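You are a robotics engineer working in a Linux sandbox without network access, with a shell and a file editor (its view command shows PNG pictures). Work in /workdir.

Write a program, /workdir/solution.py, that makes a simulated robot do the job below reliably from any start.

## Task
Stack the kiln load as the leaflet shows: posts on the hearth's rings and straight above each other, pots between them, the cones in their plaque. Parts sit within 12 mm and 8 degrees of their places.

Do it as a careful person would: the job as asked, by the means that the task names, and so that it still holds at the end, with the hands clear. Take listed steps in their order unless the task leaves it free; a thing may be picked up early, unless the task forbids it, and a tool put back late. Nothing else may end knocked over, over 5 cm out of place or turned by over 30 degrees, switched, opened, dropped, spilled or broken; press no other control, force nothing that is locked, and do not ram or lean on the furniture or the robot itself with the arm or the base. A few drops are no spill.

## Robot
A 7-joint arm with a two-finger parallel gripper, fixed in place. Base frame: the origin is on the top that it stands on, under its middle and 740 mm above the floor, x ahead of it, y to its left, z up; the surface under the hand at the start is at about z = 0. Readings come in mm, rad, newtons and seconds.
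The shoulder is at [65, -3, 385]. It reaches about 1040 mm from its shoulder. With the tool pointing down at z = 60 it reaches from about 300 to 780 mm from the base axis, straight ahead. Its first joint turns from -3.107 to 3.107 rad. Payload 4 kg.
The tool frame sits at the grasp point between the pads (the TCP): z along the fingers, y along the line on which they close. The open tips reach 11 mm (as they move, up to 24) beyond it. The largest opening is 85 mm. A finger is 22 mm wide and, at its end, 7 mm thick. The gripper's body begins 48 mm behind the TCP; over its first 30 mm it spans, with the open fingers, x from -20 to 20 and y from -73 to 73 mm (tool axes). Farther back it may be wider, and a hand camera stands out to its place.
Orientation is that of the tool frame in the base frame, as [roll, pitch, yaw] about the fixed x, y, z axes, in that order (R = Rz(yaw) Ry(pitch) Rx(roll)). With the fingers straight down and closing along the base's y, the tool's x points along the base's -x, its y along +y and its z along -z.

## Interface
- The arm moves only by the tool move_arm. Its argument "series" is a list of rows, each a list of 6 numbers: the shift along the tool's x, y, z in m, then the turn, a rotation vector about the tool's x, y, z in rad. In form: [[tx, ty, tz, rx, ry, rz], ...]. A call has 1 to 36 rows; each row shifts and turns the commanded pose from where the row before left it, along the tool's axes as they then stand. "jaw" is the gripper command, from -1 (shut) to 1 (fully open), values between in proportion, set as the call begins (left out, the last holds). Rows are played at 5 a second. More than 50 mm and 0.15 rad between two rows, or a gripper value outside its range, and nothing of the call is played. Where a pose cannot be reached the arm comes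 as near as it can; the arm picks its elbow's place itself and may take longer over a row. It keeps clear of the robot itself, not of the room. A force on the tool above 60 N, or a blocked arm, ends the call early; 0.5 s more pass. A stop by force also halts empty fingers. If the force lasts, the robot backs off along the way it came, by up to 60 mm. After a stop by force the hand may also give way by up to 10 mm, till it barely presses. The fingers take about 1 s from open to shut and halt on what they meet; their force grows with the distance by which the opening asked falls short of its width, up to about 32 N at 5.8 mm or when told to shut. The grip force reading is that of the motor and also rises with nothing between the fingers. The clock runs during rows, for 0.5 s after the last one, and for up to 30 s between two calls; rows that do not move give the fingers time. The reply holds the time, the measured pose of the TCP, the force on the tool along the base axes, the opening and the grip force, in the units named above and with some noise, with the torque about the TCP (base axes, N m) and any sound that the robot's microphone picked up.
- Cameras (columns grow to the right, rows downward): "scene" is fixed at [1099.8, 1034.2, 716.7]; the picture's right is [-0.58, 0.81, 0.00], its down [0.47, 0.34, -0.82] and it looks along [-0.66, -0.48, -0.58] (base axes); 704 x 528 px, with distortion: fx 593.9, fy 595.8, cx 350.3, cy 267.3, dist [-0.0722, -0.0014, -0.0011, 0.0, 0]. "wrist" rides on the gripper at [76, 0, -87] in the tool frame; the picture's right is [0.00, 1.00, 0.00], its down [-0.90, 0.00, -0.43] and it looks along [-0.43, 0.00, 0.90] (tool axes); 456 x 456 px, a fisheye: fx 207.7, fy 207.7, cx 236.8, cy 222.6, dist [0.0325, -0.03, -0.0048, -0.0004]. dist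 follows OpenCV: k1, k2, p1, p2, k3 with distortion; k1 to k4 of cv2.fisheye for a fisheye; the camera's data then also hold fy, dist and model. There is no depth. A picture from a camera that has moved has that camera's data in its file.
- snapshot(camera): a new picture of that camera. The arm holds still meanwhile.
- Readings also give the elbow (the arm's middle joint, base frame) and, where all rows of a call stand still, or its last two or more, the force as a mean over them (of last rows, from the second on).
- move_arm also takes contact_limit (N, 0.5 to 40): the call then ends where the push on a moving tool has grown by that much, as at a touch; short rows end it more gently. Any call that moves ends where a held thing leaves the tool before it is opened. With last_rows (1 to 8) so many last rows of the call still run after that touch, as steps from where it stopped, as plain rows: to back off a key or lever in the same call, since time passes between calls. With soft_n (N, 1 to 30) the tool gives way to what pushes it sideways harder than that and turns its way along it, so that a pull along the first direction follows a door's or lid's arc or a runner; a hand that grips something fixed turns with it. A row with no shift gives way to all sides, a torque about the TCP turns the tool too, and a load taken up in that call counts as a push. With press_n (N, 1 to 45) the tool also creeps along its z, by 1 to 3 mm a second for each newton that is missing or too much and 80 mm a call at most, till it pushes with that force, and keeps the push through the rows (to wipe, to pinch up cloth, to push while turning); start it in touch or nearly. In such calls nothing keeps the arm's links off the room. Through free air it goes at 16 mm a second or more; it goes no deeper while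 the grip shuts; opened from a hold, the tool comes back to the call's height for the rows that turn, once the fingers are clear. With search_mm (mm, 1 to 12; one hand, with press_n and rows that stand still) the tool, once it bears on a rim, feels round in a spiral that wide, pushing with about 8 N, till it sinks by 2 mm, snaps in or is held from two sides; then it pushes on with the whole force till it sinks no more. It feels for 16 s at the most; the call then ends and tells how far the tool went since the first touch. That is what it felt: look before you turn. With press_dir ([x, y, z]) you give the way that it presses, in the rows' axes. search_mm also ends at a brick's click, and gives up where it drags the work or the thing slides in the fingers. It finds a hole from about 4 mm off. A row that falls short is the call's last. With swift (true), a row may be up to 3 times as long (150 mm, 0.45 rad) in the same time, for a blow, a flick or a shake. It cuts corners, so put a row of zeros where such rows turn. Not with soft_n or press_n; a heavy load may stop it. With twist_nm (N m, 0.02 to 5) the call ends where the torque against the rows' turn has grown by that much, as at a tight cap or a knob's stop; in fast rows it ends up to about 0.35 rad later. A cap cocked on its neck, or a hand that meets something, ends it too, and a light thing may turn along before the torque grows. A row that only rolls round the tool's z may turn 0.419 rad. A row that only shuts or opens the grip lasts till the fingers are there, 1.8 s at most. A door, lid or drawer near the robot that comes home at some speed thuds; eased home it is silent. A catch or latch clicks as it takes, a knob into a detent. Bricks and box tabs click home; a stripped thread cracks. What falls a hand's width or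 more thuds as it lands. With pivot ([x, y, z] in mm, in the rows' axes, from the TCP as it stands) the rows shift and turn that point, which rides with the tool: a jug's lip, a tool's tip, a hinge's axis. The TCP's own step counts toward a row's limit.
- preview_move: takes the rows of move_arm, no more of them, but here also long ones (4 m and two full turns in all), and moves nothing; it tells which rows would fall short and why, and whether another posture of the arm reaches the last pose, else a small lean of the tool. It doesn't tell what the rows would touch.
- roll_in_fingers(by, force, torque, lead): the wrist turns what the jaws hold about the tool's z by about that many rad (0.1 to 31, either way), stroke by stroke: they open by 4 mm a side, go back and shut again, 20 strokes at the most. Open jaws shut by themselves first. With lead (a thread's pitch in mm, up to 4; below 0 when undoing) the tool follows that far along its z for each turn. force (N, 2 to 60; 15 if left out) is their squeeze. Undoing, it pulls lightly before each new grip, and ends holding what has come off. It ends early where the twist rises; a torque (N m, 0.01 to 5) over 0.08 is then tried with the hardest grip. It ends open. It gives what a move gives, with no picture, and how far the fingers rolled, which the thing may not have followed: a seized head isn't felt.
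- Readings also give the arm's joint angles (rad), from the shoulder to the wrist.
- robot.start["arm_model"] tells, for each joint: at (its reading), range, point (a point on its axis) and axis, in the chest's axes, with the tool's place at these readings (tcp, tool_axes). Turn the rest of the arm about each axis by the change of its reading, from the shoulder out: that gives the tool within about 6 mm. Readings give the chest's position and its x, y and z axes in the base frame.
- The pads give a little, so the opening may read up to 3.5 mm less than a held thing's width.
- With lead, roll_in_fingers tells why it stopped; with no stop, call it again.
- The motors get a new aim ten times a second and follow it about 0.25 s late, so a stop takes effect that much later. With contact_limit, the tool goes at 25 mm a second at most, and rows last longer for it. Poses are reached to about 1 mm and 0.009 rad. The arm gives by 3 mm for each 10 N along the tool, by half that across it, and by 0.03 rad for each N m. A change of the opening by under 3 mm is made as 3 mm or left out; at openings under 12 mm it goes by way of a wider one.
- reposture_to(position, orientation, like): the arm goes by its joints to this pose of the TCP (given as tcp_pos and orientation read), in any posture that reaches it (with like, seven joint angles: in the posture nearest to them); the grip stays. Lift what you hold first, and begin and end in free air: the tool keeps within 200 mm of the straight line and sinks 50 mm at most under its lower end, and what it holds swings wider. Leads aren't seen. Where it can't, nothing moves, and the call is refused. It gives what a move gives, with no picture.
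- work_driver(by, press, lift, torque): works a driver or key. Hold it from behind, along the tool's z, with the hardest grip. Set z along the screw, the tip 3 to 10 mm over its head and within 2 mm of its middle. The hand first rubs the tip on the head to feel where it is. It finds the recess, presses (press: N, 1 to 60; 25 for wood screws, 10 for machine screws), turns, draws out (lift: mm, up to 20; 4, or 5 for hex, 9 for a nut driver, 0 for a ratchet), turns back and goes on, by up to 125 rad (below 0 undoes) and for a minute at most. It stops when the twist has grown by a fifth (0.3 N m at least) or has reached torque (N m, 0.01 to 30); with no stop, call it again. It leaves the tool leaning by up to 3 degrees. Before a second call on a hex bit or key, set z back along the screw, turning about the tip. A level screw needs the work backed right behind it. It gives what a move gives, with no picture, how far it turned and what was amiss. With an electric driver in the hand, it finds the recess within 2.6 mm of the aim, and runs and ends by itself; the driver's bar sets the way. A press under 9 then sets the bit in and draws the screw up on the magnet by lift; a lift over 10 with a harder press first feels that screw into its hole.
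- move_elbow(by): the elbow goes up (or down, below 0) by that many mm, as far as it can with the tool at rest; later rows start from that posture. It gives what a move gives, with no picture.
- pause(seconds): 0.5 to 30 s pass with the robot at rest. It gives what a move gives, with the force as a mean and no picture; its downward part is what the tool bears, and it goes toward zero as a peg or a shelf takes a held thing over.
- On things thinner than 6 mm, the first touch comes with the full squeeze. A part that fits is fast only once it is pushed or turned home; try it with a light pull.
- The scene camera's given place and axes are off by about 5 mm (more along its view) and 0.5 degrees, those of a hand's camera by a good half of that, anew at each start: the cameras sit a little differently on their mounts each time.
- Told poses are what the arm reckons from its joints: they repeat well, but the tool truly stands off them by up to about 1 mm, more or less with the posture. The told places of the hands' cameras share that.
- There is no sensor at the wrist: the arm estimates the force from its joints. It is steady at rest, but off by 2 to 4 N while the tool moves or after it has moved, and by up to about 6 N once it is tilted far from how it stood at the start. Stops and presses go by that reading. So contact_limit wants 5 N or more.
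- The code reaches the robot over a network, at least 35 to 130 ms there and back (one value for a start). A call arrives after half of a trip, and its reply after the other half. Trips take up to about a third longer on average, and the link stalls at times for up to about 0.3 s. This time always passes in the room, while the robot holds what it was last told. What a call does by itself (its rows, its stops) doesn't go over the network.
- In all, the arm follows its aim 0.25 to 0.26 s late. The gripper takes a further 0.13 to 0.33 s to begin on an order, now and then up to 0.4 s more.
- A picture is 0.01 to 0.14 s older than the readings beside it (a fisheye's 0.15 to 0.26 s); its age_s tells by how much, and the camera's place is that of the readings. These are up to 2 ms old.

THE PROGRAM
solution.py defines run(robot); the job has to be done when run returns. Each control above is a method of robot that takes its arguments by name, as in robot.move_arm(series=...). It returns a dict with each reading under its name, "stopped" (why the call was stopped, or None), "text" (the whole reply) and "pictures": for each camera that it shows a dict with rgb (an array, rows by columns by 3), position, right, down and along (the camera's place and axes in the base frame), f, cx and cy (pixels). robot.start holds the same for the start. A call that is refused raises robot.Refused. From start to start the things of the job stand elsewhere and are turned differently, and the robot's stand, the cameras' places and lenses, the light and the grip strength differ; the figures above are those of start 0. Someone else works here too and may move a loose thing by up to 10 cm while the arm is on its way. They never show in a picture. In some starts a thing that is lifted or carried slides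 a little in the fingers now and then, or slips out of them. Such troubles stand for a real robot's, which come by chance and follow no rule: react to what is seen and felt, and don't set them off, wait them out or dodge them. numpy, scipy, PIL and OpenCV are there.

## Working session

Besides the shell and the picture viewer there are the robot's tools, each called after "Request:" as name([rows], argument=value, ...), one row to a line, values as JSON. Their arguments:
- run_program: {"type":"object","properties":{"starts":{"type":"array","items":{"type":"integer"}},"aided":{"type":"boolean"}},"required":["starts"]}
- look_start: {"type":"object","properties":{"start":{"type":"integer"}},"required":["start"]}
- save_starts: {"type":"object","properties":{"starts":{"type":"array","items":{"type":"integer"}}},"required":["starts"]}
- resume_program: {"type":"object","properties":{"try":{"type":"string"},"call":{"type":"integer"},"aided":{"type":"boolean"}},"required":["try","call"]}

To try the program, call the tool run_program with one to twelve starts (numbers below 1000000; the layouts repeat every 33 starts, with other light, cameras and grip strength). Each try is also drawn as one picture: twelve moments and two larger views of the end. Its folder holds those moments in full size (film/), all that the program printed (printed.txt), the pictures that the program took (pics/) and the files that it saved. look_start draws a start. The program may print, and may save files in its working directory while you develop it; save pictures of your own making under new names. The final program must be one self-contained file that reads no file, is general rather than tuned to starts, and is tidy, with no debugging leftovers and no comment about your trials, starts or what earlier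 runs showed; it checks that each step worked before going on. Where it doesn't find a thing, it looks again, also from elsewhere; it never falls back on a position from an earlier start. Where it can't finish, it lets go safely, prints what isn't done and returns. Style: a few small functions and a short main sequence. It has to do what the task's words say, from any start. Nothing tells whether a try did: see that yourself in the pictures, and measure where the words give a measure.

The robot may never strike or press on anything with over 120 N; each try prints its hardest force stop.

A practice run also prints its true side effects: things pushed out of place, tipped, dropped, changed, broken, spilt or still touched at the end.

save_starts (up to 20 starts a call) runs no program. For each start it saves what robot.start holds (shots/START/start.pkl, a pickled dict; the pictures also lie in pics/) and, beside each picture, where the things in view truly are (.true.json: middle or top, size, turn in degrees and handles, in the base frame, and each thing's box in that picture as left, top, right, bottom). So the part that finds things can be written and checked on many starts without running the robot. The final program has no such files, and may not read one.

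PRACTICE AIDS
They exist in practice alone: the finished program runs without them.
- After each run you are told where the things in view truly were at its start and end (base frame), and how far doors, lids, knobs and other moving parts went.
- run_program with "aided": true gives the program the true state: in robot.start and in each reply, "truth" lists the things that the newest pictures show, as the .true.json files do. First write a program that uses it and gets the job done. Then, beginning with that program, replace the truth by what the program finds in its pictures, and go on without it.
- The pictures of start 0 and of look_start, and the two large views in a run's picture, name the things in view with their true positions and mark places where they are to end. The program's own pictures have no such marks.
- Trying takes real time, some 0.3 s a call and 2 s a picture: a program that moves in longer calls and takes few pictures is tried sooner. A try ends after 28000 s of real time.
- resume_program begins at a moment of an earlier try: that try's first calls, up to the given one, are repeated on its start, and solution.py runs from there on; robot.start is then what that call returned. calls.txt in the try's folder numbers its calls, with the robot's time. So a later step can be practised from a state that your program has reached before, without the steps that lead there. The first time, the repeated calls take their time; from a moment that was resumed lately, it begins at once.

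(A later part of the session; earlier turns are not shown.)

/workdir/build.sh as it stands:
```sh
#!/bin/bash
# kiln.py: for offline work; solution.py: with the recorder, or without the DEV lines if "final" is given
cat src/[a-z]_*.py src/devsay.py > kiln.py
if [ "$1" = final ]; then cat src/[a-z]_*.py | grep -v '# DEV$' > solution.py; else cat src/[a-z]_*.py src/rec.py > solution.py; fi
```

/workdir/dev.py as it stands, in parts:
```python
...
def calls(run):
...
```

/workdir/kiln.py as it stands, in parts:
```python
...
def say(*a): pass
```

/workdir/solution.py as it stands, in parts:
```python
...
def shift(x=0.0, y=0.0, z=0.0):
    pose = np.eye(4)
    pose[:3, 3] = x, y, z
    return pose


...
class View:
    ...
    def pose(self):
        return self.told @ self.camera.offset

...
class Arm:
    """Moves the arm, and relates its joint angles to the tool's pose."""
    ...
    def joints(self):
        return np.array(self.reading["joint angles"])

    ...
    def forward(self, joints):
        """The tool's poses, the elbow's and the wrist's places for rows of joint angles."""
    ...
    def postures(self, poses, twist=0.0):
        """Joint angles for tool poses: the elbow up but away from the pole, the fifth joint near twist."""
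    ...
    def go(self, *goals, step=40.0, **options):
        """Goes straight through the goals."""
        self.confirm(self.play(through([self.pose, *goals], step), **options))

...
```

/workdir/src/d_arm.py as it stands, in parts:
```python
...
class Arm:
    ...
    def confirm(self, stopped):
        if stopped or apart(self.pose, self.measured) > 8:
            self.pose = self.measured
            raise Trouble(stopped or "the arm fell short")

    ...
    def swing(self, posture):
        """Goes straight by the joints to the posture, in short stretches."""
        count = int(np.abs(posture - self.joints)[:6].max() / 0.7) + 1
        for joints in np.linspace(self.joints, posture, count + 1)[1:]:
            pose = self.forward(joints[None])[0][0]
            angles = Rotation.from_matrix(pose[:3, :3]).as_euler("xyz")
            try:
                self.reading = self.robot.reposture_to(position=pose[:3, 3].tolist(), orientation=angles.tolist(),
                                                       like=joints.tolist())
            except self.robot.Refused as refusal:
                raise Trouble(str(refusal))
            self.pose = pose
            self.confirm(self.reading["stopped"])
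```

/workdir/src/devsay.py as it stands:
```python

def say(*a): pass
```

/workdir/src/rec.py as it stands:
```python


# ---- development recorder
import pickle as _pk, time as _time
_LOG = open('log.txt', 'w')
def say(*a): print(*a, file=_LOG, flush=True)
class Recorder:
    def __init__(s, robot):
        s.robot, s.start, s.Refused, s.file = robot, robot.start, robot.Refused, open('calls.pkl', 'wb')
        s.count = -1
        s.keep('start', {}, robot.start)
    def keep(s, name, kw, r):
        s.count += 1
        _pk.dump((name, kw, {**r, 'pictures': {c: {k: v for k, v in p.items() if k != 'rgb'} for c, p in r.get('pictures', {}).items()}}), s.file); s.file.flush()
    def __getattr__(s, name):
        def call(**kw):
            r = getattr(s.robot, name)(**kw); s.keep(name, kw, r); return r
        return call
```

View /workdir/start0/pics/000_scene.png

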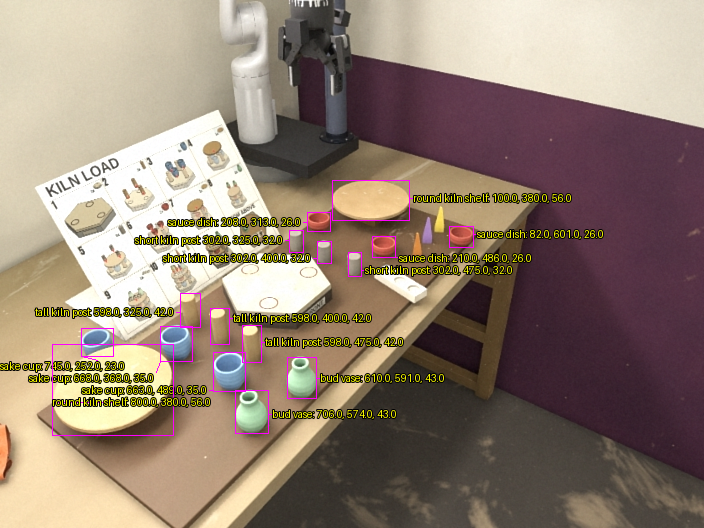

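```bash
cd /workdir && cat > tmp/hop.py <<'E'
from dev import *
cs=calls('012_start0')
for i in range(255,271):
    n,kw,r=cs[i]
    if 'tcp_pos' in r: print(i,n,np.array(r['tcp_pos']),np.array(r['joint angles']),np.array(kw.get('like',[])),r['stopped'],r['clock'])
print(cs[270][2]['text'])
E
OMP_NUM_THREADS=1 python3 tmp/hop.py; OMP_NUM_THREADS=1 python3 tmp/mock.py 0 | cut -c1-260
```

```text
255 move_arm [493.8 372.8 146.1] [ 0.71  0.89  0.01  1.36 -0.01  0.9  -0.17] [] None 405.5
256 move_arm [494.3 373.2 231.4] [ 0.71  0.77  0.01  1.28 -0.01  1.09 -0.18] [] None 407.7
258 move_arm [494.1 373.2 238.7] [ 0.71  0.76  0.01  1.27 -0.01  1.11 -0.18] [] None 410.2
259 reposture_to [350.7 354.  208.1] [ 0.62  0.87 -0.01  1.36 -0.38  1.38 -1.1 ] [ 0.63  0.87  0.    1.36 -0.39  1.39 -1.09] None 413.6
260 reposture_to [207.2 335.4 144.5] [ 0.52  1.06  0.    1.77 -0.82  1.29 -1.82] [ 0.52  1.06  0.    1.78 -0.82  1.28 -1.82] None 416.5
261 move_arm [206.6 335.1 121.7] [ 0.52  1.12  0.    1.76 -0.82  1.26 -1.79] [] None 417.7
263 move_arm [193.6 342.   69.2] [ 0.54  1.24 -0.02  1.72 -0.86  1.19 -1.74] [] None 419.6
264 move_arm [173.4 350.6  58.2] [ 0.56  1.26 -0.04  1.75 -0.9   1.13 -1.71] [] None 421.7
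265 move_arm [173.1 351.   61.3] [ 0.55  1.27 -0.04  1.74 -0.89  1.16 -1.71] [] None 423.1
266 move_arm [172.3 351.3 118. ] [ 0.56  1.12 -0.04  1.82 -0.88  1.19 -1.77] [] None 425.1
267 move_arm [174.1 350.5 239.2] [ 0.57  0.82 -0.03  1.88 -0.84  1.33 -1.96] [] None 427.2
268 reposture_to [194.5 315.1 248. ] [ 0.89  0.85 -0.01  1.46 -0.29  1.65 -1.7 ] [ 0.9   0.85 -0.01  1.46 -0.29  1.65 -1.7 ] None 429.6
269 reposture_to [271.6 362.8 326.7] [ 1.22  0.88  0.01  1.04  0.26  1.96 -1.45] [ 1.22  0.88  0.    1.05  0.26  1.96 -1.45] None 431.9
270 reposture_to [356.8 272.2 328.1] [ 1.33  0.93  0.03  1.49  0.81  1.82 -1.55] [ 1.32  0.93  0.    1.49  0.82  1.84 -1.57] None 434.3
clock: 434.3
tcp_pos: [356.8, 272.2, 328.1]
orientation: [1.848, -0.505, 0.422]
ft_force: [-0.2, 1.6, -5.0]
moment: [-0.38, -0.02, -0.03]
gripper_width: 8.1
grip_force: 31.7
joint angles: [1.328, 0.925, 0.026, 1.491, 0.812, 1.824, -1.555]
elbow: [146.1, 325.1, 637.9]
chest position: [0.1, 0.1, 384.8]
chest axes: [[1.0, 0.0, 0.0], [0.0, 1.0, 0.0], [0.0, 0.0, 1.0]]
tall post at [598. 325.] tilt 0/0 az 135/150 gap 31/31 tries 1 r[]  w 26 (array([272., 211., 151.]), np.float64(0.3)) (array([151., 155., 156.]), np.float64(0.5)) [0.54 1.12 0.   1.1  0.   0.91 0.24] [0.71 0.86 0.   1.62 0.   0.66 0.34] 1.2s
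tall post at [598. 400.] tilt 0/0 az 150/150 gap 16/31 tries 1 r[]  w 26 (array([187., 169., 151.]), np.float64(0.7)) (array([151., 155., 156.]), np.float64(0.3)) [0.64 1.22 0.   0.86 0.   1.06 0.41] [0.77 1.05 0.   1.13 0.   0.96 0.28] 0.6s
tall post at [598. 475.] tilt 15/15 az 240/240 gap 15/29 tries 1 r[]  w 26 (array([187., 168., 149.]), np.float64(0.3)) (array([158., 188., 165.]), np.float64(0.8)) [ 0.68  1.17  0.    1.04 -0.14  0.7   0.46] [ 0.89  0.82  0.    1.8  -0.15  0.27  0.29] 0.4s
cup at [668. 368.] tilt 15/15 az 195/210 gap 22/16 tries 1 r[]  w 48 (array([185., 161., 136.]), np.float64(0.7)) (array([138., 171., 180.]), np.float64(0.5)) [ 0.58  1.17  0.    1.08  0.13  0.65 -0.42] [ 0.91  0.92  0.    1.59  0.25  0.4  -0.61] 0.7s
cup at [663. 489.] tilt 15/15 az 210/120 gap 22/20 tries 1 r[]  w 48 (array([172., 154., 136.]), np.float64(0.9)) (array([141., 175., 168.]), np.float64(2.0)) [ 0.7   1.34  0.    0.66  0.06  0.89 -0.21] [ 0.97  0.94  0.    1.52  0.32  0.82 -2.26] 0.5s
cup at [745. 252.] tilt 15/15 az 225/240 gap 13/20 tries 1 r[]  w 48 (array([172., 148., 124.]), np.float64(2.8)) (array([138., 144., 146.]), np.float64(0.7)) [ 0.3   1.24  0.    0.94 -0.18  0.74  0.61] [ 0.65  0.89  0.    1.68 -0.29  0.35  0.66] 0.4s
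shelf at [800. 380.] tilt 62/86 az 210/189 gap 12/3 tries 1 r[] [178. 183. 176.] w 8 (array([172., 152., 134.]), np.float64(1.4)) (array([178., 183., 176.]), np.float64(1.5)) [ 0.44  1.27  0.    1.62  0.1  -0.84  1.54] [ 1.56  1.42  0.    1.97 -1.39 -1.54  1.3
short post at [302. 400.] tilt 0/0 az 225/210 gap 15/15 tries 1 r[]  w 26 (array([216., 186., 135.]), np.float64(2.2)) (array([150., 198., 204.]), np.float64(0.3)) [1.03 0.91 0.   1.79 0.   0.44 1.33] [0.71 0.77 0.   1.6  0.   0.78 1.39] 1.3s
short post at [302. 475.] tilt 0/0 az 225/210 gap 15/15 tries 1 r[]  w 26 (array([239., 187., 135.]), np.float64(0.4)) (array([146., 199., 204.]), np.float64(0.5)) [1.1  0.99 0.   1.54 0.   0.61 1.26] [0.77 0.98 0.   1.11 0.   1.05 1.33] 0.6s
short post at [302. 325.] tilt 15/15 az 120/90 gap 14/13 tries 1 r[]  w 26 (array([239., 192., 141.]), np.float64(0.8)) (array([134., 182., 204.]), np.float64(0.7)) [1.1  0.91 0.   1.87 0.43 0.55 0.6 ] [1.   0.97 0.   1.16 0.15 1.23 0.51] 0.3s
dish at [210. 486.] tilt 0/0 az 150/120 gap 12/11 tries 1 r[]  w 49 (array([237., 182., 127.]), np.float64(0.8)) (array([127., 194., 229.]), np.float64(0.5)) [ 1.27  0.97  0.    1.63  0.    0.54 -0.22] [ 0.86  0.94  0.    1.24  0.    0.96 -0.34] 1.0s
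dish at [208. 313.] tilt 0/0 az 75/60 gap 12/11 tries 1 r[]  w 49 (array([231., 179., 127.]), np.float64(1.1)) (array([127., 153., 201.]), np.float64(0.6)) [ 1.13  0.84  0.    2.2   0.    0.1  -1.39] [ 0.83  0.77  0.    1.62  0.    0.75 -1.35] 0.8s
dish at [ 82. 601.] tilt 0/0 az 150/120 gap 12/11 tries 1 r[]  w 49 (array([231., 179., 127.]), np.float64(0.9)) (array([127., 190., 235.]), np.float64(0.8)) [ 1.53  1.11  0.    1.24  0.    0.79 -0.49] [ 0.71  0.89  0.    1.35  0.    0.9  -0.19] 0.6s
shelf at [100. 380.] tilt 62/86 az 336/180 gap 12/2 tries 1 r[1, 1] [228. 278. 253.] w 8 (array([240., 199., 140.]), np.float64(1.6)) (array([228., 278., 253.]), np.float64(2.4)) [ 0.58  1.25  0.    1.78 -0.95  1.14 -1.67] [ 1.58  1.28 -0.    1.87  1.57  1.5  
vase at [610. 591.] tilt 30/30 az 270/240 gap 41/46 tries 1 r[2, 2]  w 25 (array([289., 285., 177.]), np.float64(2.3)) (array([167., 244., 294.]), np.float64(1.2)) [ 0.66  1.35  0.    0.65 -0.54  0.88 -1.94] [ 0.58  0.55  0.    1.89 -0.82  0.31 -1.94] 1.4s
vase at [706. 574.] tilt 30/30 az 225/285 gap 46/34 tries 1 r[]  w 25 (array([313., 237., 161.]), np.float64(2.4)) (array([167., 276., 338.]), np.float64(1.6)) [ 0.71  1.36  0.    0.6  -0.06  0.65  0.11] [ 0.51  0.59  0.    1.82 -0.78  0.76  1.91] 0.6s
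plaque at [299. 581.] tilt 0/0 az 167/90 gap 6/5 tries 1 r[]  w 34 (array([313., 219., 124.]), np.float64(1.6)) (array([124., 203., 251.]), np.float64(1.0)) [1.18 1.17 0.   1.1  0.   0.88 0.17] [ 0.85  0.86  0.    1.24  0.    1.04 -0.85] 0.2s
yellow cone at [ 68. 543.] tilt 0/0 az 141/150 gap 11/2 tries 1 r[]  w 17.5 (array([276., 203., 131.]), np.float64(0.7)) (array([131., 182., 272.]), np.float64(0.9)) [ 1.55  1.01  0.    1.5   0.    0.63 -0.67] [0.8  0.9  0.   1.1  0.   1.14 0.25] 0.3s
orange cone at [185. 551.] tilt 0/0 az 102/90 gap 11/2 tries 1 r[]  w 17.5 (array([291., 211., 131.]), np.float64(1.4)) (array([131., 191., 279.]), np.float64(0.5)) [ 1.35  1.05  0.    1.39  0.    0.7  -1.13] [ 0.85  0.85  0.    1.22  0.    1.08 -0.85] 0.3s
purple cone at [120. 540.] tilt 0/0 az 89/90 gap 11/2 tries 1 r[]  w 17.5 (array([291., 211., 131.]), np.float64(0.7)) (array([131., 168., 258.]), np.float64(0.6)) [ 1.46  1.02  0.    1.48 -0.    0.64 -1.47] [ 0.9   0.8   0.    1.32  0.    1.02 -0.9 ] 0.3s
0 14s 
```

View /workdir/runs/012_start0/film.png

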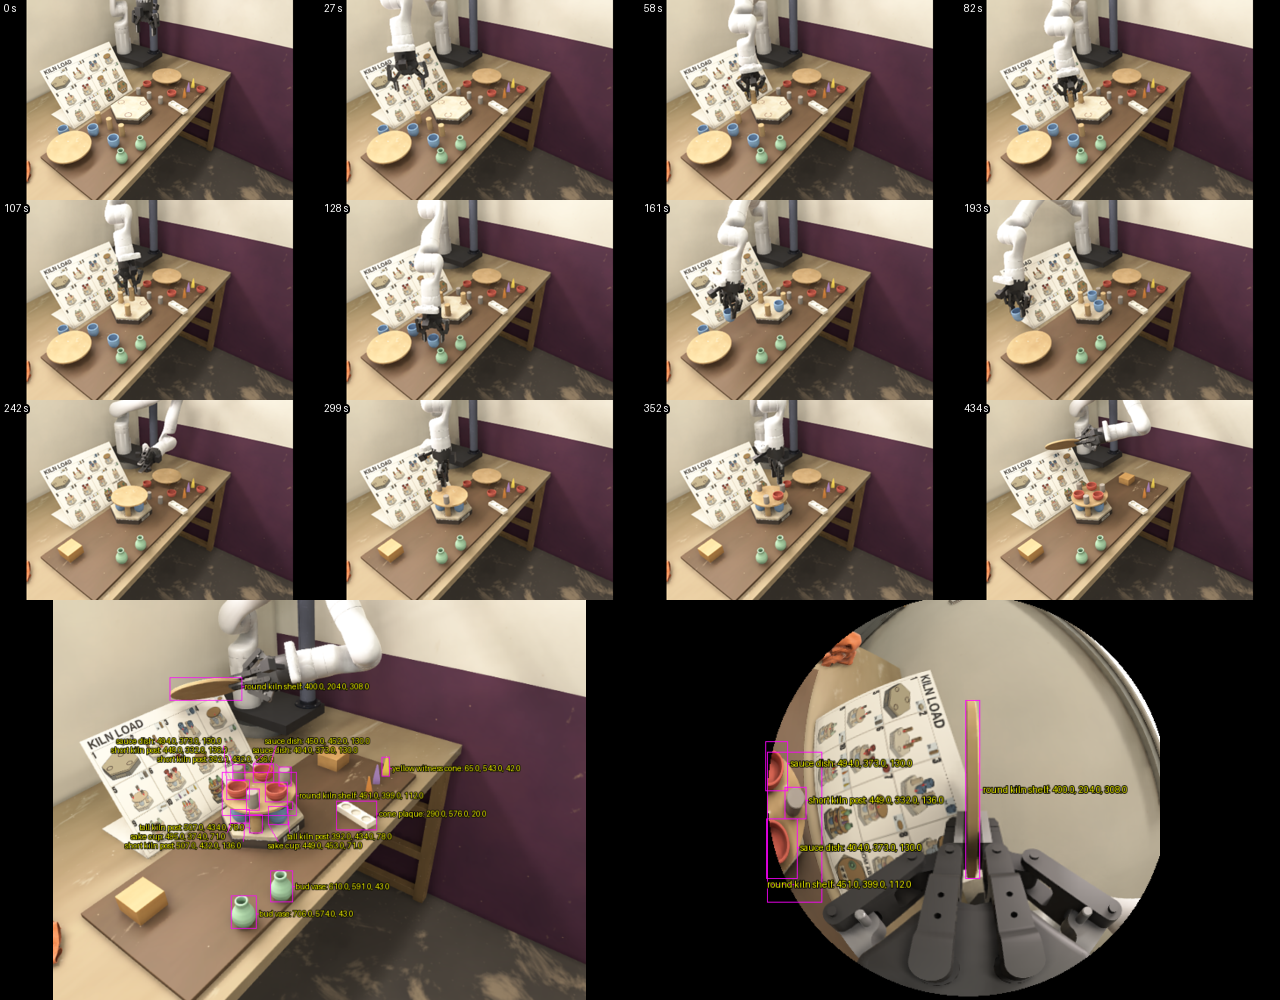

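```bash
cd /workdir && ./build.sh && cat > tmp/mkexp.py <<'E'
import sys,pickle
from dev import calls
cs=calls(sys.argv[1]); s=cs[0][2]
print("START_MODEL =",repr({k:s[k] for k in ('arm_model','chest position')}))
E
(cat solution.py; python3 tmp/mkexp.py 012_start0; cat <<'E'
def run(robot):
    np.set_printoptions(precision=2, suppress=True, linewidth=200)
    robot.start.update(START_MODEL)
    arm = Arm(robot)
    q0=np.array([1.22,.88,0,1.05,.26,1.96,-1.45]); q1=np.array([1.32,.93,0,1.49,.82,1.84,-1.57]); home=arm.joints.copy(); hp=arm.pose.copy()
    def hop(name,pose,like):
        kw=dict(position=pose[:3,3].tolist(),orientation=Rotation.from_matrix(pose[:3,:3]).as_euler('xyz').tolist())
        if like is not None: kw['like']=list(map(float,like))
        t=arm.reading['clock']
        try:
            arm.reading=robot.reposture_to(**kw); arm.pose=pose; print(name,'ok',arm.joints,round(arm.reading['clock']-t,1),arm.reading['stopped']); return True
        except robot.Refused as e: print(name,'REFUSED',e); return False
    for name,part,up in (('full',1,0),('full up 60',1,60),('1.5',1.5,0),('3/4',.75,0),('half',.5,0),('quarter',.25,0),('zero',0.02,0),('full again',1,0)):
        q=q1+(q1-q0)*part; pose=shift(z=up)@arm.forward(q[None])[0][0]
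        if hop(name,pose,arm.postures(pose[None],q[4])[0] if up else q):
            if not hop('   back',hp,home): arm.go(hp)
    arm.go(shift(z=50)@arm.pose); hp=arm.pose.copy(); home=arm.joints.copy()
    q=q1+(q1-q0); pose=shift(z=50)@arm.forward(q[None])[0][0]
    hop('both up 50',pose,arm.postures(pose[None],q[4])[0])
E
) > tmp/exp.py && cp tmp/exp.py solution.py
```

```text
(no output)
```

Request:
resume_program(try="012_start0", call=270)

```text
start 0: the program ran to its end; ended at 460 s after 16 calls; force stops 0; side effects: kiln shelf is still touched; picture: runs/013_start0/film.png
truly, at the start (base frame, mm): tall kiln post middle [598.0, 325.0, 42.0], turned -180.0 degrees; sake cup middle [745.0, 252.0, 23.0], turned -97.0 degrees; tall kiln post middle [598.0, 400.0, 42.0], turned -180.0 degrees; sake cup middle [668.0, 368.0, 35.0], turned -172.0 degrees; tall kiln post middle [598.0, 475.0, 42.0], turned -180.0 degrees; sake cup middle [663.0, 489.0, 35.0], turned -180.0 degrees; round kiln shelf middle [800.0, 380.0, 56.0], turned -180.0 degrees; short kiln post middle [302.0, 325.0, 32.0], turned 180.0 degrees; sauce dish middle [208.0, 313.0, 26.0], turned -96.0 degrees; short kiln post middle [302.0, 400.0, 32.0], turned 180.0 degrees; sauce dish middle [210.0, 486.0, 26.0], turned -26.0 degrees; short kiln post middle [302.0, 475.0, 32.0], turned -180.0 degrees; sauce dish middle [82.0, 601.0, 26.0], turned 149.0 degrees; round kiln shelf middle [100.0, 380.0, 56.0], turned -180.0 degrees; bud vase middle [706.0, 574.0, 43.0], turned -104.0 degrees; bud vase middle [610.0, 591.0, 43.0], turned 169.0 degrees
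truly, at the end (base frame, mm): tall kiln post middle [507.0, 434.0, 78.0], turned -173.0 degrees; sake cup middle [495.0, 374.0, 71.0], turned -81.0 degrees; tall kiln post middle [392.0, 434.0, 78.0], turned -179.0 degrees; sake cup middle [449.0, 453.0, 71.0], turned 180.0 degrees; round kiln shelf middle [451.0, 399.0, 112.0], turned -169.0 degrees; short kiln post middle [392.0, 432.0, 136.0], turned 152.0 degrees; sauce dish middle [404.0, 373.0, 130.0], turned -107.0 degrees; short kiln post middle [507.0, 432.0, 136.0], turned 164.0 degrees; sauce dish middle [450.0, 452.0, 130.0], turned -40.0 degrees; short kiln post middle [449.0, 332.0, 136.0], turned 162.0 degrees; sauce dish middle [494.0, 373.0, 130.0], turned 111.0 degrees; round kiln shelf middle [401.0, 204.0, 357.0], turned -39.0 degrees; bud vase middle [706.0, 574.0, 43.0], turned -104.0 degrees; bud vase middle [610.0, 591.0, 43.0], turned 169.0 degrees; cone plaque middle [290.0, 576.0, 20.0], turned 77.0 degrees; yellow witness cone middle [65.0, 543.0, 42.0], turned -180.0 degrees
full REFUSED it found no way there; nothing moved
full up 60 ok [ 1.42  0.83  0.01  1.95  1.4   1.74 -1.55] 2.6 None
   back ok [ 1.33  0.93  0.04  1.5   0.81  1.82 -1.56] 2.5 None
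1.5 ok [ 1.47  1.    0.    2.15  1.66  1.66 -1.74] 3.3 None
   back ok [ 1.34  0.92  0.04  1.49  0.81  1.81 -1.56] 3.3 None
3/4 ok [ 1.41  0.96  0.03  1.82  1.23  1.73 -1.65] 2.0 None
   back ok [ 1.33  0.92  0.04  1.49  0.81  1.82 -1.56] 2.2 None
half ok [ 1.38  0.95  0.01  1.71  1.1   1.77 -1.62] 1.6 None
   back ok [ 1.34  0.92  0.04  1.49  0.81  1.82 -1.55] 1.7 None
quarter ok [ 1.34  0.94 -0.    1.59  0.96  1.81 -1.59] 1.2 None
   back ok [ 1.34  0.93  0.04  1.49  0.81  1.82 -1.55] 1.4 None
zero ok [ 1.33  0.93  0.02  1.5   0.83  1.83 -1.57] 0.9 None
   back ok [ 1.33  0.93  0.02  1.49  0.81  1.83 -1.56] 0.9 None
full again REFUSED it found no way there; nothing moved
both up 50 REFUSED it found no way there; nothing moved
```

```bash
cd /workdir && python3 - <<'E'
import re
p='src/d_arm.py'; s=open(p).read()
old=s[s.index("            try:\n                self.reading = self.robot.reposture_to"):]
new='''            try:
                self.reading = self.robot.reposture_to(position=pose[:3, 3].tolist(), orientation=angles.tolist(),
                                                       like=joints.tolist())
                self.pose = pose
                self.confirm(self.reading["stopped"])
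            except self.robot.Refused:
                say('   REFUSED hop', joints)  # DEV
                self.go(*self.forward(np.linspace(self.joints, joints, 9)[1:])[0])
'''
open(p,'w').write(s.replace(old,new))
E
./build.sh
```

```text
(no output)
```

Request:
run_program(starts=[0,2,5,6,7,8], aided=true)

```text
start 0: the program ran to its end; ended at 615 s after 388 calls; force stops 0; side effects: none; picture: runs/014_start0/film.png
truly, at the start (base frame, mm): tall kiln post middle [598.0, 325.0, 42.0], turned -180.0 degrees; sake cup middle [745.0, 252.0, 23.0], turned -97.0 degrees; tall kiln post middle [598.0, 400.0, 42.0], turned -180.0 degrees; sake cup middle [668.0, 368.0, 35.0], turned -172.0 degrees; tall kiln post middle [598.0, 475.0, 42.0], turned -180.0 degrees; sake cup middle [663.0, 489.0, 35.0], turned -180.0 degrees; round kiln shelf middle [800.0, 380.0, 56.0], turned -180.0 degrees; short kiln post middle [302.0, 325.0, 32.0], turned 180.0 degrees; sauce dish middle [208.0, 313.0, 26.0], turned -96.0 degrees; short kiln post middle [302.0, 400.0, 32.0], turned 180.0 degrees; sauce dish middle [210.0, 486.0, 26.0], turned -26.0 degrees; short kiln post middle [302.0, 475.0, 32.0], turned -180.0 degrees; sauce dish middle [82.0, 601.0, 26.0], turned 149.0 degrees; round kiln shelf middle [100.0, 380.0, 56.0], turned -180.0 degrees; bud vase middle [706.0, 574.0, 43.0], turned -104.0 degrees; bud vase middle [610.0, 591.0, 43.0], turned 169.0 degrees
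truly, at the end (base frame, mm): sake cup middle [496.0, 375.0, 71.0], turned -70.0 degrees; tall kiln post middle [508.0, 434.0, 78.0], turned -168.0 degrees; sake cup middle [450.0, 453.0, 71.0], turned -154.0 degrees; tall kiln post middle [392.0, 434.0, 78.0], turned -166.0 degrees; round kiln shelf middle [450.0, 401.0, 112.0], turned 163.0 degrees; short kiln post middle [507.0, 434.0, 136.0], turned 167.0 degrees; sauce dish middle [450.0, 453.0, 130.0], turned -55.0 degrees; sauce dish middle [495.0, 374.0, 130.0], turned 122.0 degrees; round kiln shelf middle [448.0, 401.0, 160.0], turned 22.0 degrees; bud vase middle [405.0, 374.0, 195.0], turned -45.0 degrees; bud vase middle [495.0, 373.0, 195.0], turned -180.0 degrees; cone plaque middle [451.0, 444.0, 172.0], turned 0.0 degrees; yellow witness cone middle [487.0, 447.0, 204.0], turned -180.0 degrees; orange witness cone middle [451.0, 446.0, 204.0], turned -180.0 degrees; purple witness cone middle [415.0, 446.0, 204.0], turned -180.0 degrees; kiln hearth middle [450.0, 400.0, 30.0], turned -180.0 degrees

start 2: the program crashed; ended at 398 s after 256 calls; force stops 0; side effects: none; picture: runs/014_start2/film.png
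truly, at the start (base frame, mm): tall kiln post middle [598.0, 325.0, 42.0], turned -180.0 degrees; sake cup middle [663.0, 325.0, 35.0], turned 180.0 degrees; tall kiln post middle [593.0, 420.0, 42.0], turned -91.0 degrees; sake cup middle [663.0, 407.0, 35.0], turned -180.0 degrees; tall kiln post middle [598.0, 475.0, 42.0], turned -180.0 degrees; sake cup middle [663.0, 489.0, 35.0], turned -180.0 degrees; round kiln shelf middle [800.0, 380.0, 56.0], turned -180.0 degrees; short kiln post middle [302.0, 325.0, 32.0], turned 180.0 degrees; sauce dish middle [183.0, 274.0, 21.0], turned -105.0 degrees; short kiln post middle [302.0, 400.0, 32.0], turned 180.0 degrees; sauce dish middle [417.0, 589.0, 26.0], turned -157.0 degrees; short kiln post middle [302.0, 475.0, 32.0], turned -180.0 degrees; sauce dish middle [132.0, 628.0, 20.0], turned 109.0 degrees; round kiln shelf middle [100.0, 380.0, 56.0], turned -180.0 degrees; bud vase middle [514.0, 570.0, 43.0], turned -67.0 degrees; bud vase middle [665.0, 572.0, 43.0], turned -116.0 degrees
truly, at the end (base frame, mm): tall kiln post middle [508.0, 433.0, 78.0], turned -163.0 degrees; round kiln shelf middle [451.0, 400.0, 112.0], turned -166.0 degrees; short kiln post middle [393.0, 435.0, 136.0], turned 149.0 degrees; sauce dish middle [497.0, 386.0, 130.0], turned -103.0 degrees; short kiln post middle [508.0, 434.0, 136.0], turned 152.0 degrees; sauce dish middle [450.0, 454.0, 130.0], turned -124.0 degrees; short kiln post middle [451.0, 334.0, 136.0], turned 151.0 degrees; sauce dish middle [405.0, 372.0, 130.0], turned -16.0 degrees; round kiln shelf middle [100.0, 380.0, 56.0], turned -180.0 degrees; bud vase middle [514.0, 570.0, 43.0], turned -66.0 degrees; bud vase middle [665.0, 572.0, 43.0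], turned -116.0 degrees; cone plaque middle [285.0, 565.0, 20.0], turned -180.0 degrees; yellow witness cone middle [65.0, 543.0, 42.0], turned -180.0 degrees; orange witness cone middle [175.0, 543.0, 42.0], turned -180.0 degrees; purple witness cone middle [120.0, 543.0, 42.0], turned -180.0 degrees; kiln hearth middle [450.0, 400.0, 30.0], turned -180.0 degrees
Traceback (most recent call last):
  File "solution.py", line 879, in run
    set_down(bench, move)
    ~~~~~~~~^^^^^^^^^^^^^
  File "solution.py", line 864, in set_down
    raise Trouble(f"the {thing.kind.name} is not where it was put")
<run_path>.Trouble: the dish is not where it was put

start 5: the program crashed; ended at 378 s after 240 calls; force stops 0; side effects: none; picture: runs/014_start5/film.png
truly, at the start (base frame, mm): tall kiln post middle [598.0, 325.0, 42.0], turned -180.0 degrees; sake cup middle [663.0, 302.0, 35.0], turned -114.0 degrees; tall kiln post middle [598.0, 400.0, 42.0], turned -180.0 degrees; sake cup middle [663.0, 407.0, 35.0], turned 180.0 degrees; tall kiln post middle [598.0, 475.0, 42.0], turned -180.0 degrees; sake cup middle [663.0, 489.0, 35.0], turned 180.0 degrees; round kiln shelf middle [800.0, 380.0, 56.0], turned -180.0 degrees; short kiln post middle [302.0, 325.0, 32.0], turned 180.0 degrees; sauce dish middle [167.0, 273.0, 20.0], turned -8.0 degrees; short kiln post middle [302.0, 400.0, 32.0], turned 180.0 degrees; sauce dish middle [237.0, 407.0, 26.0], turned -180.0 degrees; short kiln post middle [302.0, 475.0, 32.0], turned 180.0 degrees; sauce dish middle [237.0, 489.0, 26.0], turned -180.0 degrees; round kiln shelf middle [100.0, 380.0, 56.0], turned -180.0 degrees; bud vase middle [681.0, 595.0, 43.0], turned 82.0 degrees; bud vase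 middle [531.0, 593.0, 43.0], turned -49.0 degrees
truly, at the end (base frame, mm): tall kiln post middle [507.0, 435.0, 78.0], turned -173.0 degrees; sake cup middle [450.0, 454.0, 71.0], turned -101.0 degrees; round kiln shelf middle [450.0, 400.0, 112.0], turned -167.0 degrees; short kiln post middle [392.0, 434.0, 136.0], turned 153.0 degrees; sauce dish middle [167.0, 273.0, 20.0], turned -8.0 degrees; short kiln post middle [508.0, 435.0, 136.0], turned 150.0 degrees; sauce dish middle [404.0, 376.0, 130.0], turned 158.0 degrees; short kiln post middle [450.0, 334.0, 136.0], turned 152.0 degrees; sauce dish middle [450.0, 454.0, 130.0], turned -151.0 degrees; round kiln shelf middle [100.0, 380.0, 56.0], turned -180.0 degrees; bud vase middle [681.0, 595.0, 43.0], turned 82.0 degrees; bud vase middle [531.0, 593.0, 43.0], turned -49.0 degrees; cone plaque middle [272.0, 580.0, 20.0], turned 5.0 degrees; yellow witness cone middle [65.0, 543.0, 42.0], turned -180.0 degrees; orange witness cone middle [175.0, 543.0, 42.0], turned -180.0 degrees; purple witness cone middle [129.0, 559.0, 42.0], turned -90.0 degrees
Traceback (most recent call last):
  File "solution.py", line 877, in run
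    say('   from', move.thing.pose[:3, 3], 'tilt', round(180 - lean(move.grasp)), round(180 - lean(move.goal @ move.hold.carrying)), 'width', move.hold.width)  # DEV
                   ^^^^^^^^^^
AttributeError: 'NoneType' object has no attribute 'thing'

start 6: the program crashed; ended at 168 s after 98 calls; force stops 0; side effects: kiln cup is still touched; picture: runs/014_start6/film.png
truly, at the start (base frame, mm): tall kiln post middle [598.0, 325.0, 42.0], turned -180.0 degrees; sake cup middle [663.0, 325.0, 35.0], turned 180.0 degrees; tall kiln post middle [598.0, 400.0, 42.0], turned -180.0 degrees; sake cup middle [663.0, 407.0, 35.0], turned -180.0 degrees; tall kiln post middle [598.0, 475.0, 42.0], turned -180.0 degrees; sake cup middle [663.0, 489.0, 35.0], turned -180.0 degrees; round kiln shelf middle [800.0, 380.0, 56.0], turned -180.0 degrees; short kiln post middle [302.0, 325.0, 32.0], turned 180.0 degrees; sauce dish middle [237.0, 325.0, 26.0], turned -180.0 degrees; short kiln post middle [302.0, 400.0, 32.0], turned 180.0 degrees; sauce dish middle [237.0, 407.0, 26.0], turned -180.0 degrees; short kiln post middle [302.0, 475.0, 32.0], turned -180.0 degrees; sauce dish middle [474.0, 593.0, 26.0], turned 145.0 degrees; round kiln shelf middle [100.0, 380.0, 56.0], turned -180.0 degrees; bud vase middle [651.0, 567.0, 43.0], turned -166.0 degrees; bud vase middle [823.0, 599.0, 43.0], turned 9.0 degrees
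truly, at the end (base frame, mm): tall kiln post middle [450.0, 335.0, 78.0], turned -169.0 degrees; sake cup middle [450.0, 454.0, 71.0], turned -169.0 degrees; tall kiln post middle [507.0, 435.0, 78.0], turned -178.0 degrees; sake cup middle [664.0, 426.0, 35.0], turned 178.0 degrees; tall kiln post middle [392.0, 435.0, 78.0], turned -177.0 degrees; sake cup middle [663.0, 489.0, 35.0], turned -180.0 degrees; round kiln shelf middle [800.0, 380.0, 56.0], turned -180.0 degrees; short kiln post middle [302.0, 325.0, 32.0], turned -180.0 degrees; sauce dish middle [237.0, 325.0, 26.0], turned -180.0 degrees; short kiln post middle [302.0, 400.0, 32.0], turned -180.0 degrees; sauce dish middle [237.0, 407.0, 26.0], turned -180.0 degrees; short kiln post middle [302.0, 475.0, 32.0], turned -180.0 degrees; sauce dish middle [474.0, 593.0, 26.0], turned 145.0 degrees; round kiln shelf middle [100.0, 380.0, 56.0], turned -180.0 degrees; bud vase middle [651.0, 567.0, 43.0], turned -165.0 degrees; bud vase middle [823.0, 599.0, 43.0], turned 9.0 degrees
Traceback (most recent call last):
  File "solution.py", line 878, in run
    pick_up(bench, move)
    ~~~~~~~^^^^^^^^^^^^^
  File "solution.py", line 837, in pick_up
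    arm.go(*lift_off(thing, grasp), step=15)
    ~~~~~~^^^^^^^^^^^^^^^^^^^^^^^^^^^^^^^^^^
  File "solution.py", line 546, in go
    self.confirm(self.play(through([self.pose, *goals], step), **options))
    ~~~~~~~~~~~~^^^^^^^^^^^^^^^^^^^^^^^^^^^^^^^^^^^^^^^^^^^^^^^^^^^^^^^^^^
  File "solution.py", line 542, in confirm
    raise Trouble(stopped or "the arm fell short")
<run_path>.Trouble: stopped in row 5: the held thing left the tool; the commanded pose is now the measured one

start 7: the program crashed; ended at 393 s after 239 calls; force stops 0; side effects: none; picture: runs/014_start7/film.png
truly, at the start (base frame, mm): tall kiln post middle [598.0, 325.0, 42.0], turned -180.0 degrees; sake cup middle [663.0, 325.0, 35.0], turned 180.0 degrees; tall kiln post middle [607.0, 395.0, 42.0], turned -150.0 degrees; sake cup middle [663.0, 407.0, 35.0], turned -180.0 degrees; tall kiln post middle [598.0, 475.0, 42.0], turned -180.0 degrees; sake cup middle [663.0, 489.0, 35.0], turned -180.0 degrees; round kiln shelf middle [800.0, 380.0, 56.0], turned -180.0 degrees; short kiln post middle [307.0, 316.0, 32.0], turned 133.0 degrees; sauce dish middle [216.0, 330.0, 26.0], turned 53.0 degrees; short kiln post middle [302.0, 400.0, 32.0], turned 180.0 degrees; sauce dish middle [237.0, 407.0, 26.0], turned -180.0 degrees; short kiln post middle [302.0, 475.0, 32.0], turned -180.0 degrees; sauce dish middle [237.0, 489.0, 26.0], turned -180.0 degrees; round kiln shelf middle [100.0, 380.0, 56.0], turned -180.0 degrees; bud vase middle [572.0, 587.0, 43.0], turned -34.0 degrees; bud vase middle [655.0, 591.0, 43.0], turned -163.0 degrees
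truly, at the end (base frame, mm): round kiln shelf middle [452.0, 401.0, 112.0], turned -160.0 degrees; short kiln post middle [393.0, 435.0, 136.0], turned 111.0 degrees; sauce dish middle [216.0, 330.0, 26.0], turned 53.0 degrees; short kiln post middle [509.0, 434.0, 136.0], turned 162.0 degrees; sauce dish middle [405.0, 375.0, 130.0], turned 152.0 degrees; short kiln post middle [451.0, 335.0, 136.0], turned 163.0 degrees; sauce dish middle [451.0, 453.0, 130.0], turned -146.0 degrees; round kiln shelf middle [100.0, 380.0, 56.0], turned -180.0 degrees; bud vase middle [572.0, 587.0, 43.0], turned -34.0 degrees; bud vase middle [655.0, 591.0, 43.0], turned -163.0 degrees; cone plaque middle [285.0, 565.0, 20.0], turned -180.0 degrees; yellow witness cone middle [65.0, 543.0, 42.0], turned -180.0 degrees; orange witness cone middle [175.0, 543.0, 42.0], turned -180.0 degrees; purple witness cone middle [136.0, 549.0, 42.0], turned 152.0 degrees; kiln hearth middle [450.0, 400.0, 30.0], turned -180.0 degrees; kiln ware board middle [450.0, 450.0, 26.0], turned -180.0 degrees
Traceback (most recent call last):
  File "solution.py", line 877, in run
    say('   from', move.thing.pose[:3, 3], 'tilt', round(180 - lean(move.grasp)), round(180 - lean(move.goal @ move.hold.carrying)), 'width', move.hold.width)  # DEV
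                   ^^^^^^^^^^
AttributeError: 'NoneType' object has no attribute 'thing'

start 8: the program crashed; ended at 551 s after 352 calls; force stops 0; side effects: none; picture: runs/014_start8/film.png
truly, at the start (base frame, mm): tall kiln post middle [598.0, 325.0, 42.0], turned -180.0 degrees; sake cup middle [663.0, 325.0, 35.0], turned 180.0 degrees; tall kiln post middle [598.0, 400.0, 42.0], turned -180.0 degrees; sake cup middle [663.0, 407.0, 35.0], turned -180.0 degrees; tall kiln post middle [598.0, 475.0, 42.0], turned -180.0 degrees; sake cup middle [663.0, 489.0, 35.0], turned -180.0 degrees; round kiln shelf middle [800.0, 380.0, 56.0], turned -180.0 degrees; short kiln post middle [302.0, 325.0, 32.0], turned 180.0 degrees; sauce dish middle [237.0, 325.0, 26.0], turned -180.0 degrees; short kiln post middle [302.0, 400.0, 32.0], turned 180.0 degrees; sauce dish middle [238.0, 469.0, 26.0], turned -68.0 degrees; short kiln post middle [302.0, 475.0, 32.0], turned -180.0 degrees; sauce dish middle [402.0, 581.0, 26.0], turned 22.0 degrees; round kiln shelf middle [100.0, 380.0, 56.0], turned -180.0 degrees; bud vase middle [685.0, 562.0, 43.0], turned -81.0 degrees; bud vase middle [563.0, 575.0, 43.0], turned -9.0 degrees
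truly, at the end (base frame, mm): tall kiln post middle [393.0, 434.0, 78.0], turned -167.0 degrees; round kiln shelf middle [452.0, 400.0, 112.0], turned -166.0 degrees; short kiln post middle [393.0, 434.0, 136.0], turned 152.0 degrees; round kiln shelf middle [451.0, 398.0, 160.0], turned 24.0 degrees; bud vase middle [407.0, 373.0, 195.0], turned -101.0 degrees; bud vase middle [495.0, 373.0, 195.0], turned -25.0 degrees; cone plaque middle [451.0, 442.0, 172.0], turned 180.0 degrees; yellow witness cone middle [486.0, 445.0, 204.0], turned 179.0 degrees; orange witness cone middle [168.0, 537.0, 42.0], turned 142.0 degrees; purple witness cone middle [120.0, 543.0, 42.0], turned -180.0 degrees; kiln hearth middle [450.0, 400.0, 30.0], turned -180.0 degrees; kiln ware board middle [450.0, 450.0, 26.0], turned -180.0 degrees; kiln leaflet middle [450.0, 134.0, 133.0], turned 176.0 degrees
Traceback (most recent call last):
  File "solution.py", line 879, in run
    set_down(bench, move)
    ~~~~~~~~^^^^^^^^^^^^^
  File "solution.py", line 864, in set_down
    raise Trouble(f"the {thing.kind.name} is not where it was put")
<run_path>.Trouble: the yellow cone is not where it was put
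```

View /workdir/runs/014_start0/film.png

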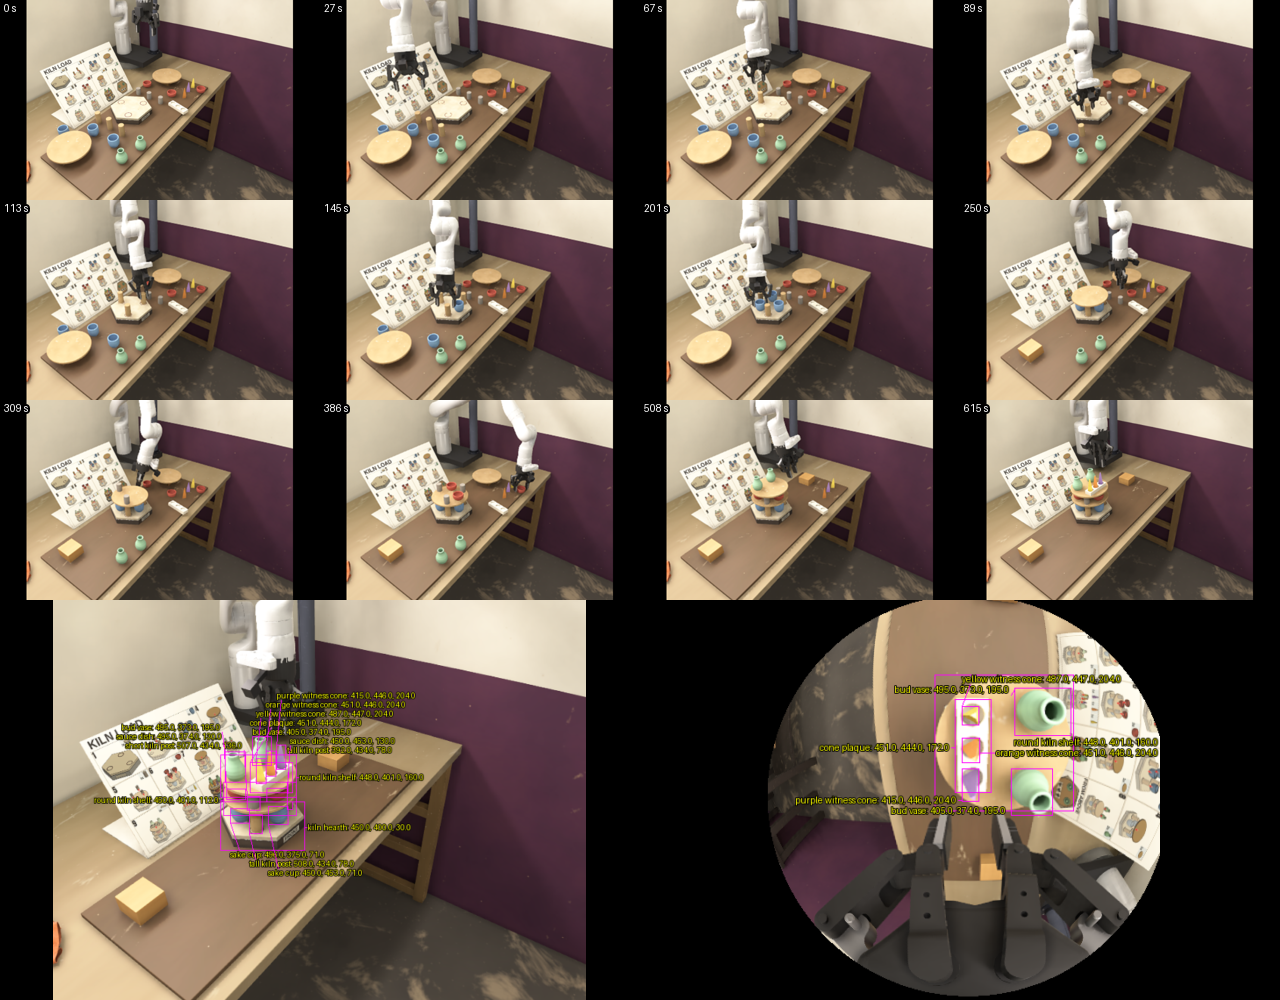

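```bash
cd /workdir && tail -62 runs/014_start0/log.txt | cut -c1-170 | grep -v picture; for s in 2 5 6 7 8; do echo == $s; tail -11 runs/014_start$s/log.txt | cut -c1-170; done
```

```text
   refit vase [0.16 0.03 0.  ] 0.0 [0.96 0.38 1.  ] [493.29 372.04 164.  ]
STEP vase [404.13 371.95 164.  ]
   options 577 [13, 14, 14]
   from [703.43 572.34  12.  ] tilt 30 30 width 25
   refit vase [0.69 0.7  0.  ] 0.0 [0.97 0.66 1.  ] [704.12 573.04  12.  ]
   grip 26.0 31.5 [1.0, -0.6, -0.2] [-0.08  0.39  0.13]
   lifted 26.0 [0.27, 0.0, -0.97]
   in hand 26.0 [ 1.03  0.28 -1.14] [0.15 1.45 0.1 ] [0.86 0.79 0.56] [0.88 0.8  0.57]
   touch [ 0.24 -0.1  -0.25] [0.2, 0.2, 0.9] stopped in row 7: the force on the tool changed by as much as was asked; the commanded pose now lies on the row's line, as fa
   refit vase [-0.63  0.81  0.  ] 0.0 [0.96 0.47 1.  ] [403.5  372.76 164.  ]
STEP plaque [448.58 442.49 164.  ]
   options 10 [142, 144, 227]
   from [288.96 574.93  12.  ] tilt 0 0 width 34
   refit plaque [ 0.15 -0.14  0.  ] 0.2 [0.92 0.63 1.  ] [289.11 574.79  12.  ]
   grip 34.1 31.5 [1.6, 0.9, 0.0] [-0.26  0.15  0.09]
   lifted 34.1 [1.87, 1.6, -2.56]
   in hand 34.1 [-0.07  0.45 -0.87] [-0.05  0.15 -0.09] [0.76 0.58 0.77] [0.76 0.58 0.77]
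   touch [ 0.12  0.51 -0.09] [1.6, 1.5, 1.3] stopped in row 7: the force on the tool changed by as much as was asked; the commanded pose now lies on the row's line, as fa
   refit plaque [-0.2   0.19  0.  ] 0.3 [0.75 0.47 1.  ] [448.38 442.68 164.  ]
STEP yellow cone [484.08 442.86 172.  ]
   options 18 [205, 208, 209]
   from [ 63.87 538.95  12.  ] tilt 0 0 width 17.5
   refit yellow cone [-0.67  0.21  0.  ] 1.0 [0.8  0.99 1.  ] [ 63.19 539.16  12.  ]
   grip 17.2 32.0 [1.3, 2.1, 1.5] [-0.05  0.16  0.3 ]
   lifted 17.2 [1.33, 0.48, -0.48]
   in hand 17.2 [-2.22  0.66  2.11] [ 0.38  1.2  -0.06] [0.72 0.98 0.48] [0.8  0.98 0.49]
   touch [0.33 0.24 1.6 ] [2.1, 1.0, 0.7] stopped in row 12: the force on the tool changed by as much as was asked; the commanded pose now lies on the row's line, as far 
   refit yellow cone [-0.17 -0.12  0.  ] 0.6 [0.75 0.94 1.  ] [483.91 442.74 172.  ]
STEP orange cone [448.38 442.68 172.  ]
   options 10 [170, 174, 176]
   from [185.7  550.17  12.  ] tilt 0 0 width 17.5
   refit orange cone [-0.65 -0.41  0.  ] 0.4 [0.82 0.99 1.  ] [185.05 549.76  12.  ]
   grip 17.2 32.0 [0.7, 1.8, 0.6] [-0.24  0.21 -0.1 ]
   lifted 17.2 [1.15, 1.58, -1.3]
   in hand 17.2 [-1.02  0.73  0.94] [-0.03  0.71  0.01] [0.66 0.99 0.49] [0.79 0.99 0.51]
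   touch [0.13 0.42 1.6 ] [1.0, 1.4, 0.7] stopped in row 11: the force on the tool changed by as much as was asked; the commanded pose now lies on the row's line, as far 
   refit orange cone [-0.32  0.02  0.  ] 3.7 [0.78 0.95 1.  ] [448.06 442.7  172.  ]
STEP purple cone [412.68 442.49 172.  ]
   options 12 [189, 192, 193]
   from [118.52 539.31  12.  ] tilt 0 0 width 17.5
   refit purple cone [-0.63  0.07  0.  ] 1.3 [0.8  0.99 1.  ] [117.88 539.39  12.  ]
   grip 17.2 31.7 [1.9, 1.2, 0.8] [ 0.22 -0.31  0.3 ]
   lifted 17.2 [1.25, 1.34, -0.82]
   in hand 17.2 [ 1.39  0.34 -2.4 ] [ 0.01 -1.38  0.04] [0.77 0.99 0.48] [0.79 0.99 0.5 ]
   touch [0.03 0.81 1.6 ] [1.7, 0.7, 1.0] stopped in row 12: the force on the tool changed by as much as was asked; the commanded pose now lies on the row's line, as far 
   refit purple cone [-0.75  0.32  0.  ] 2.0 [0.8  0.99 1.  ] [411.93 442.82 172.  ]
== 2
   options 46 [324, 328, 329]
   from [182.2  277.21   0.  ] tilt 0 0 width 49
   picture 242 t 377.7
   refit dish [-0.18 -0.98  0.  ] 0.0 [0.71 0.98 1.  ] [182.02 276.22   0.  ]
   grip 48.0 31.3 [0.4, -2.1, 11.1] [-0.07 -0.48 -3.82]
   lifted 48.0 [-0.89, -1.42, 0.27]
   picture 251 t 392.0
   in hand 48.0 [0.13 0.19 1.37] [ 0.22 -0.64 -0.02] [0.66 0.99 0.68] [0.7  0.99 0.68]
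   touch [0.04 0.52 3.72] [-2.0, -0.8, 3.1] stopped in row 5: the force on the tool changed by as much as was asked; the commanded pose now lies on the row's line, as far
   picture 256 t 398.0
   refit dish [0.05 0.72 0.  ] 0.0 [0.45 0.92 1.  ] [496.21 374.9  116.  ]
== 5
   picture 226 t 357.7
   refit dish [-0.32 -1.54  0.  ] 0.0 [0.96 0.99 1.  ] [237.05 407.55  12.  ]
   grip 49.2 35.0 [0.1, -1.0, -0.2] [-0.32  0.29 -0.12]
   lifted 49.2 [-0.16, 0.24, -0.97]
   picture 235 t 370.8
   in hand 49.2 [-1.88  0.71  2.75] [ 0.09 -1.   -0.04] [0.9  0.97 0.69] [0.92 0.97 0.72]
   touch [0.08 0.39 0.22] [0.5, 0.0, 0.3] stopped in row 7: the force on the tool changed by as much as was asked; the commanded pose now lies on the row's line, as far a
   picture 240 t 377.5
   refit dish [-0.45 -0.09  0.  ] 0.0 [0.97 0.99 1.  ] [403.57 375.72 116.  ]
STEP dish [495.02 375.86 116.  ]
   options 0 []
== 6
   picture 85 t 147.6
   in hand 47.7 [-0.79  0.14  0.86] [ 0.1   0.86 -0.01] [0.89 0.89 0.64] [0.9  0.89 0.65]
   touch [0.08 0.21 0.14] [-0.5, -1.4, 1.1] stopped in row 7: the force on the tool changed by as much as was asked; the commanded pose now lies on the row's line, as far
   picture 90 t 154.9
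   refit cup [-0.02  0.34  0.  ] 0.0 [0.83 0.85 1.  ] [449.21 453.92  48.  ]
STEP cup [403.53 374.9   48.  ]
   options 1618 [5, 5, 5]
   from [662.13 407.37  12.  ] tilt 15 15 width 48
   picture 94 t 159.4
   refit cup [-0.27 -0.41  0.  ] 0.0 [0.96 0.96 1.  ] [661.86 406.97  12.  ]
   grip 47.7 42.3 [-0.8, -1.9, 2.4] [ 0.19 -0.12 -0.14]
== 7
   picture 225 t 373.0
   refit dish [0.02 0.66 0.  ] 0.0 [0.91 0.94 1.  ] [237.41 408.46  12.  ]
   grip 48.8 27.0 [-1.0, 0.3, 1.4] [-0.08 -0.25  0.08]
   lifted 48.5 [0.11, 0.57, 0.97]
   picture 234 t 386.3
   in hand 48.5 [ 4.6   0.76 -4.53] [0.1  2.56 0.09] [0.17 0.78 0.67] [0.32 0.78 0.68]
   touch [0.19 0.49 7.22] [-0.6, 0.7, 2.8] stopped in row 4: the force on the tool changed by as much as was asked; the commanded pose now lies on the row's line, as far 
   picture 239 t 392.5
   refit dish [1.04 1.32 0.  ] 0.0 [0.94 0.96 1.  ] [405.86 376.04 116.  ]
STEP dish [495.81 374.62 116.  ]
   options 0 []
== 8
   options 18 [208, 208, 208]
   from [ 65.   538.79  12.  ] tilt 0 0 width 17.5
   picture 338 t 530.3
   refit yellow cone [0.51 0.7  0.  ] 0.9 [0.83 0.9  1.  ] [ 65.51 539.49  12.  ]
   grip 17.6 37.3 [0.2, 2.5, 1.9] [ 0.33  0.01 -0.  ]
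   lifted 17.6 [0.4, 1.08, 1.76]
   picture 347 t 543.8
   in hand 17.6 [ 0.62  0.2  -2.08] [-0.02 -0.48  0.08] [0.58 0.13 0.48] [0.69 0.13 0.48]
   touch [0.5  0.46 2.  ] [-0.6, 1.3, 1.5] stopped in row 11: the force on the tool changed by as much as was asked; the commanded pose now lies on the row's line, as far
   picture 352 t 551.4
   refit yellow cone [ 0.95 -0.74  0.  ] 1.1 [0.47 0.15 1.  ] [487.16 440.35 172.  ]
```

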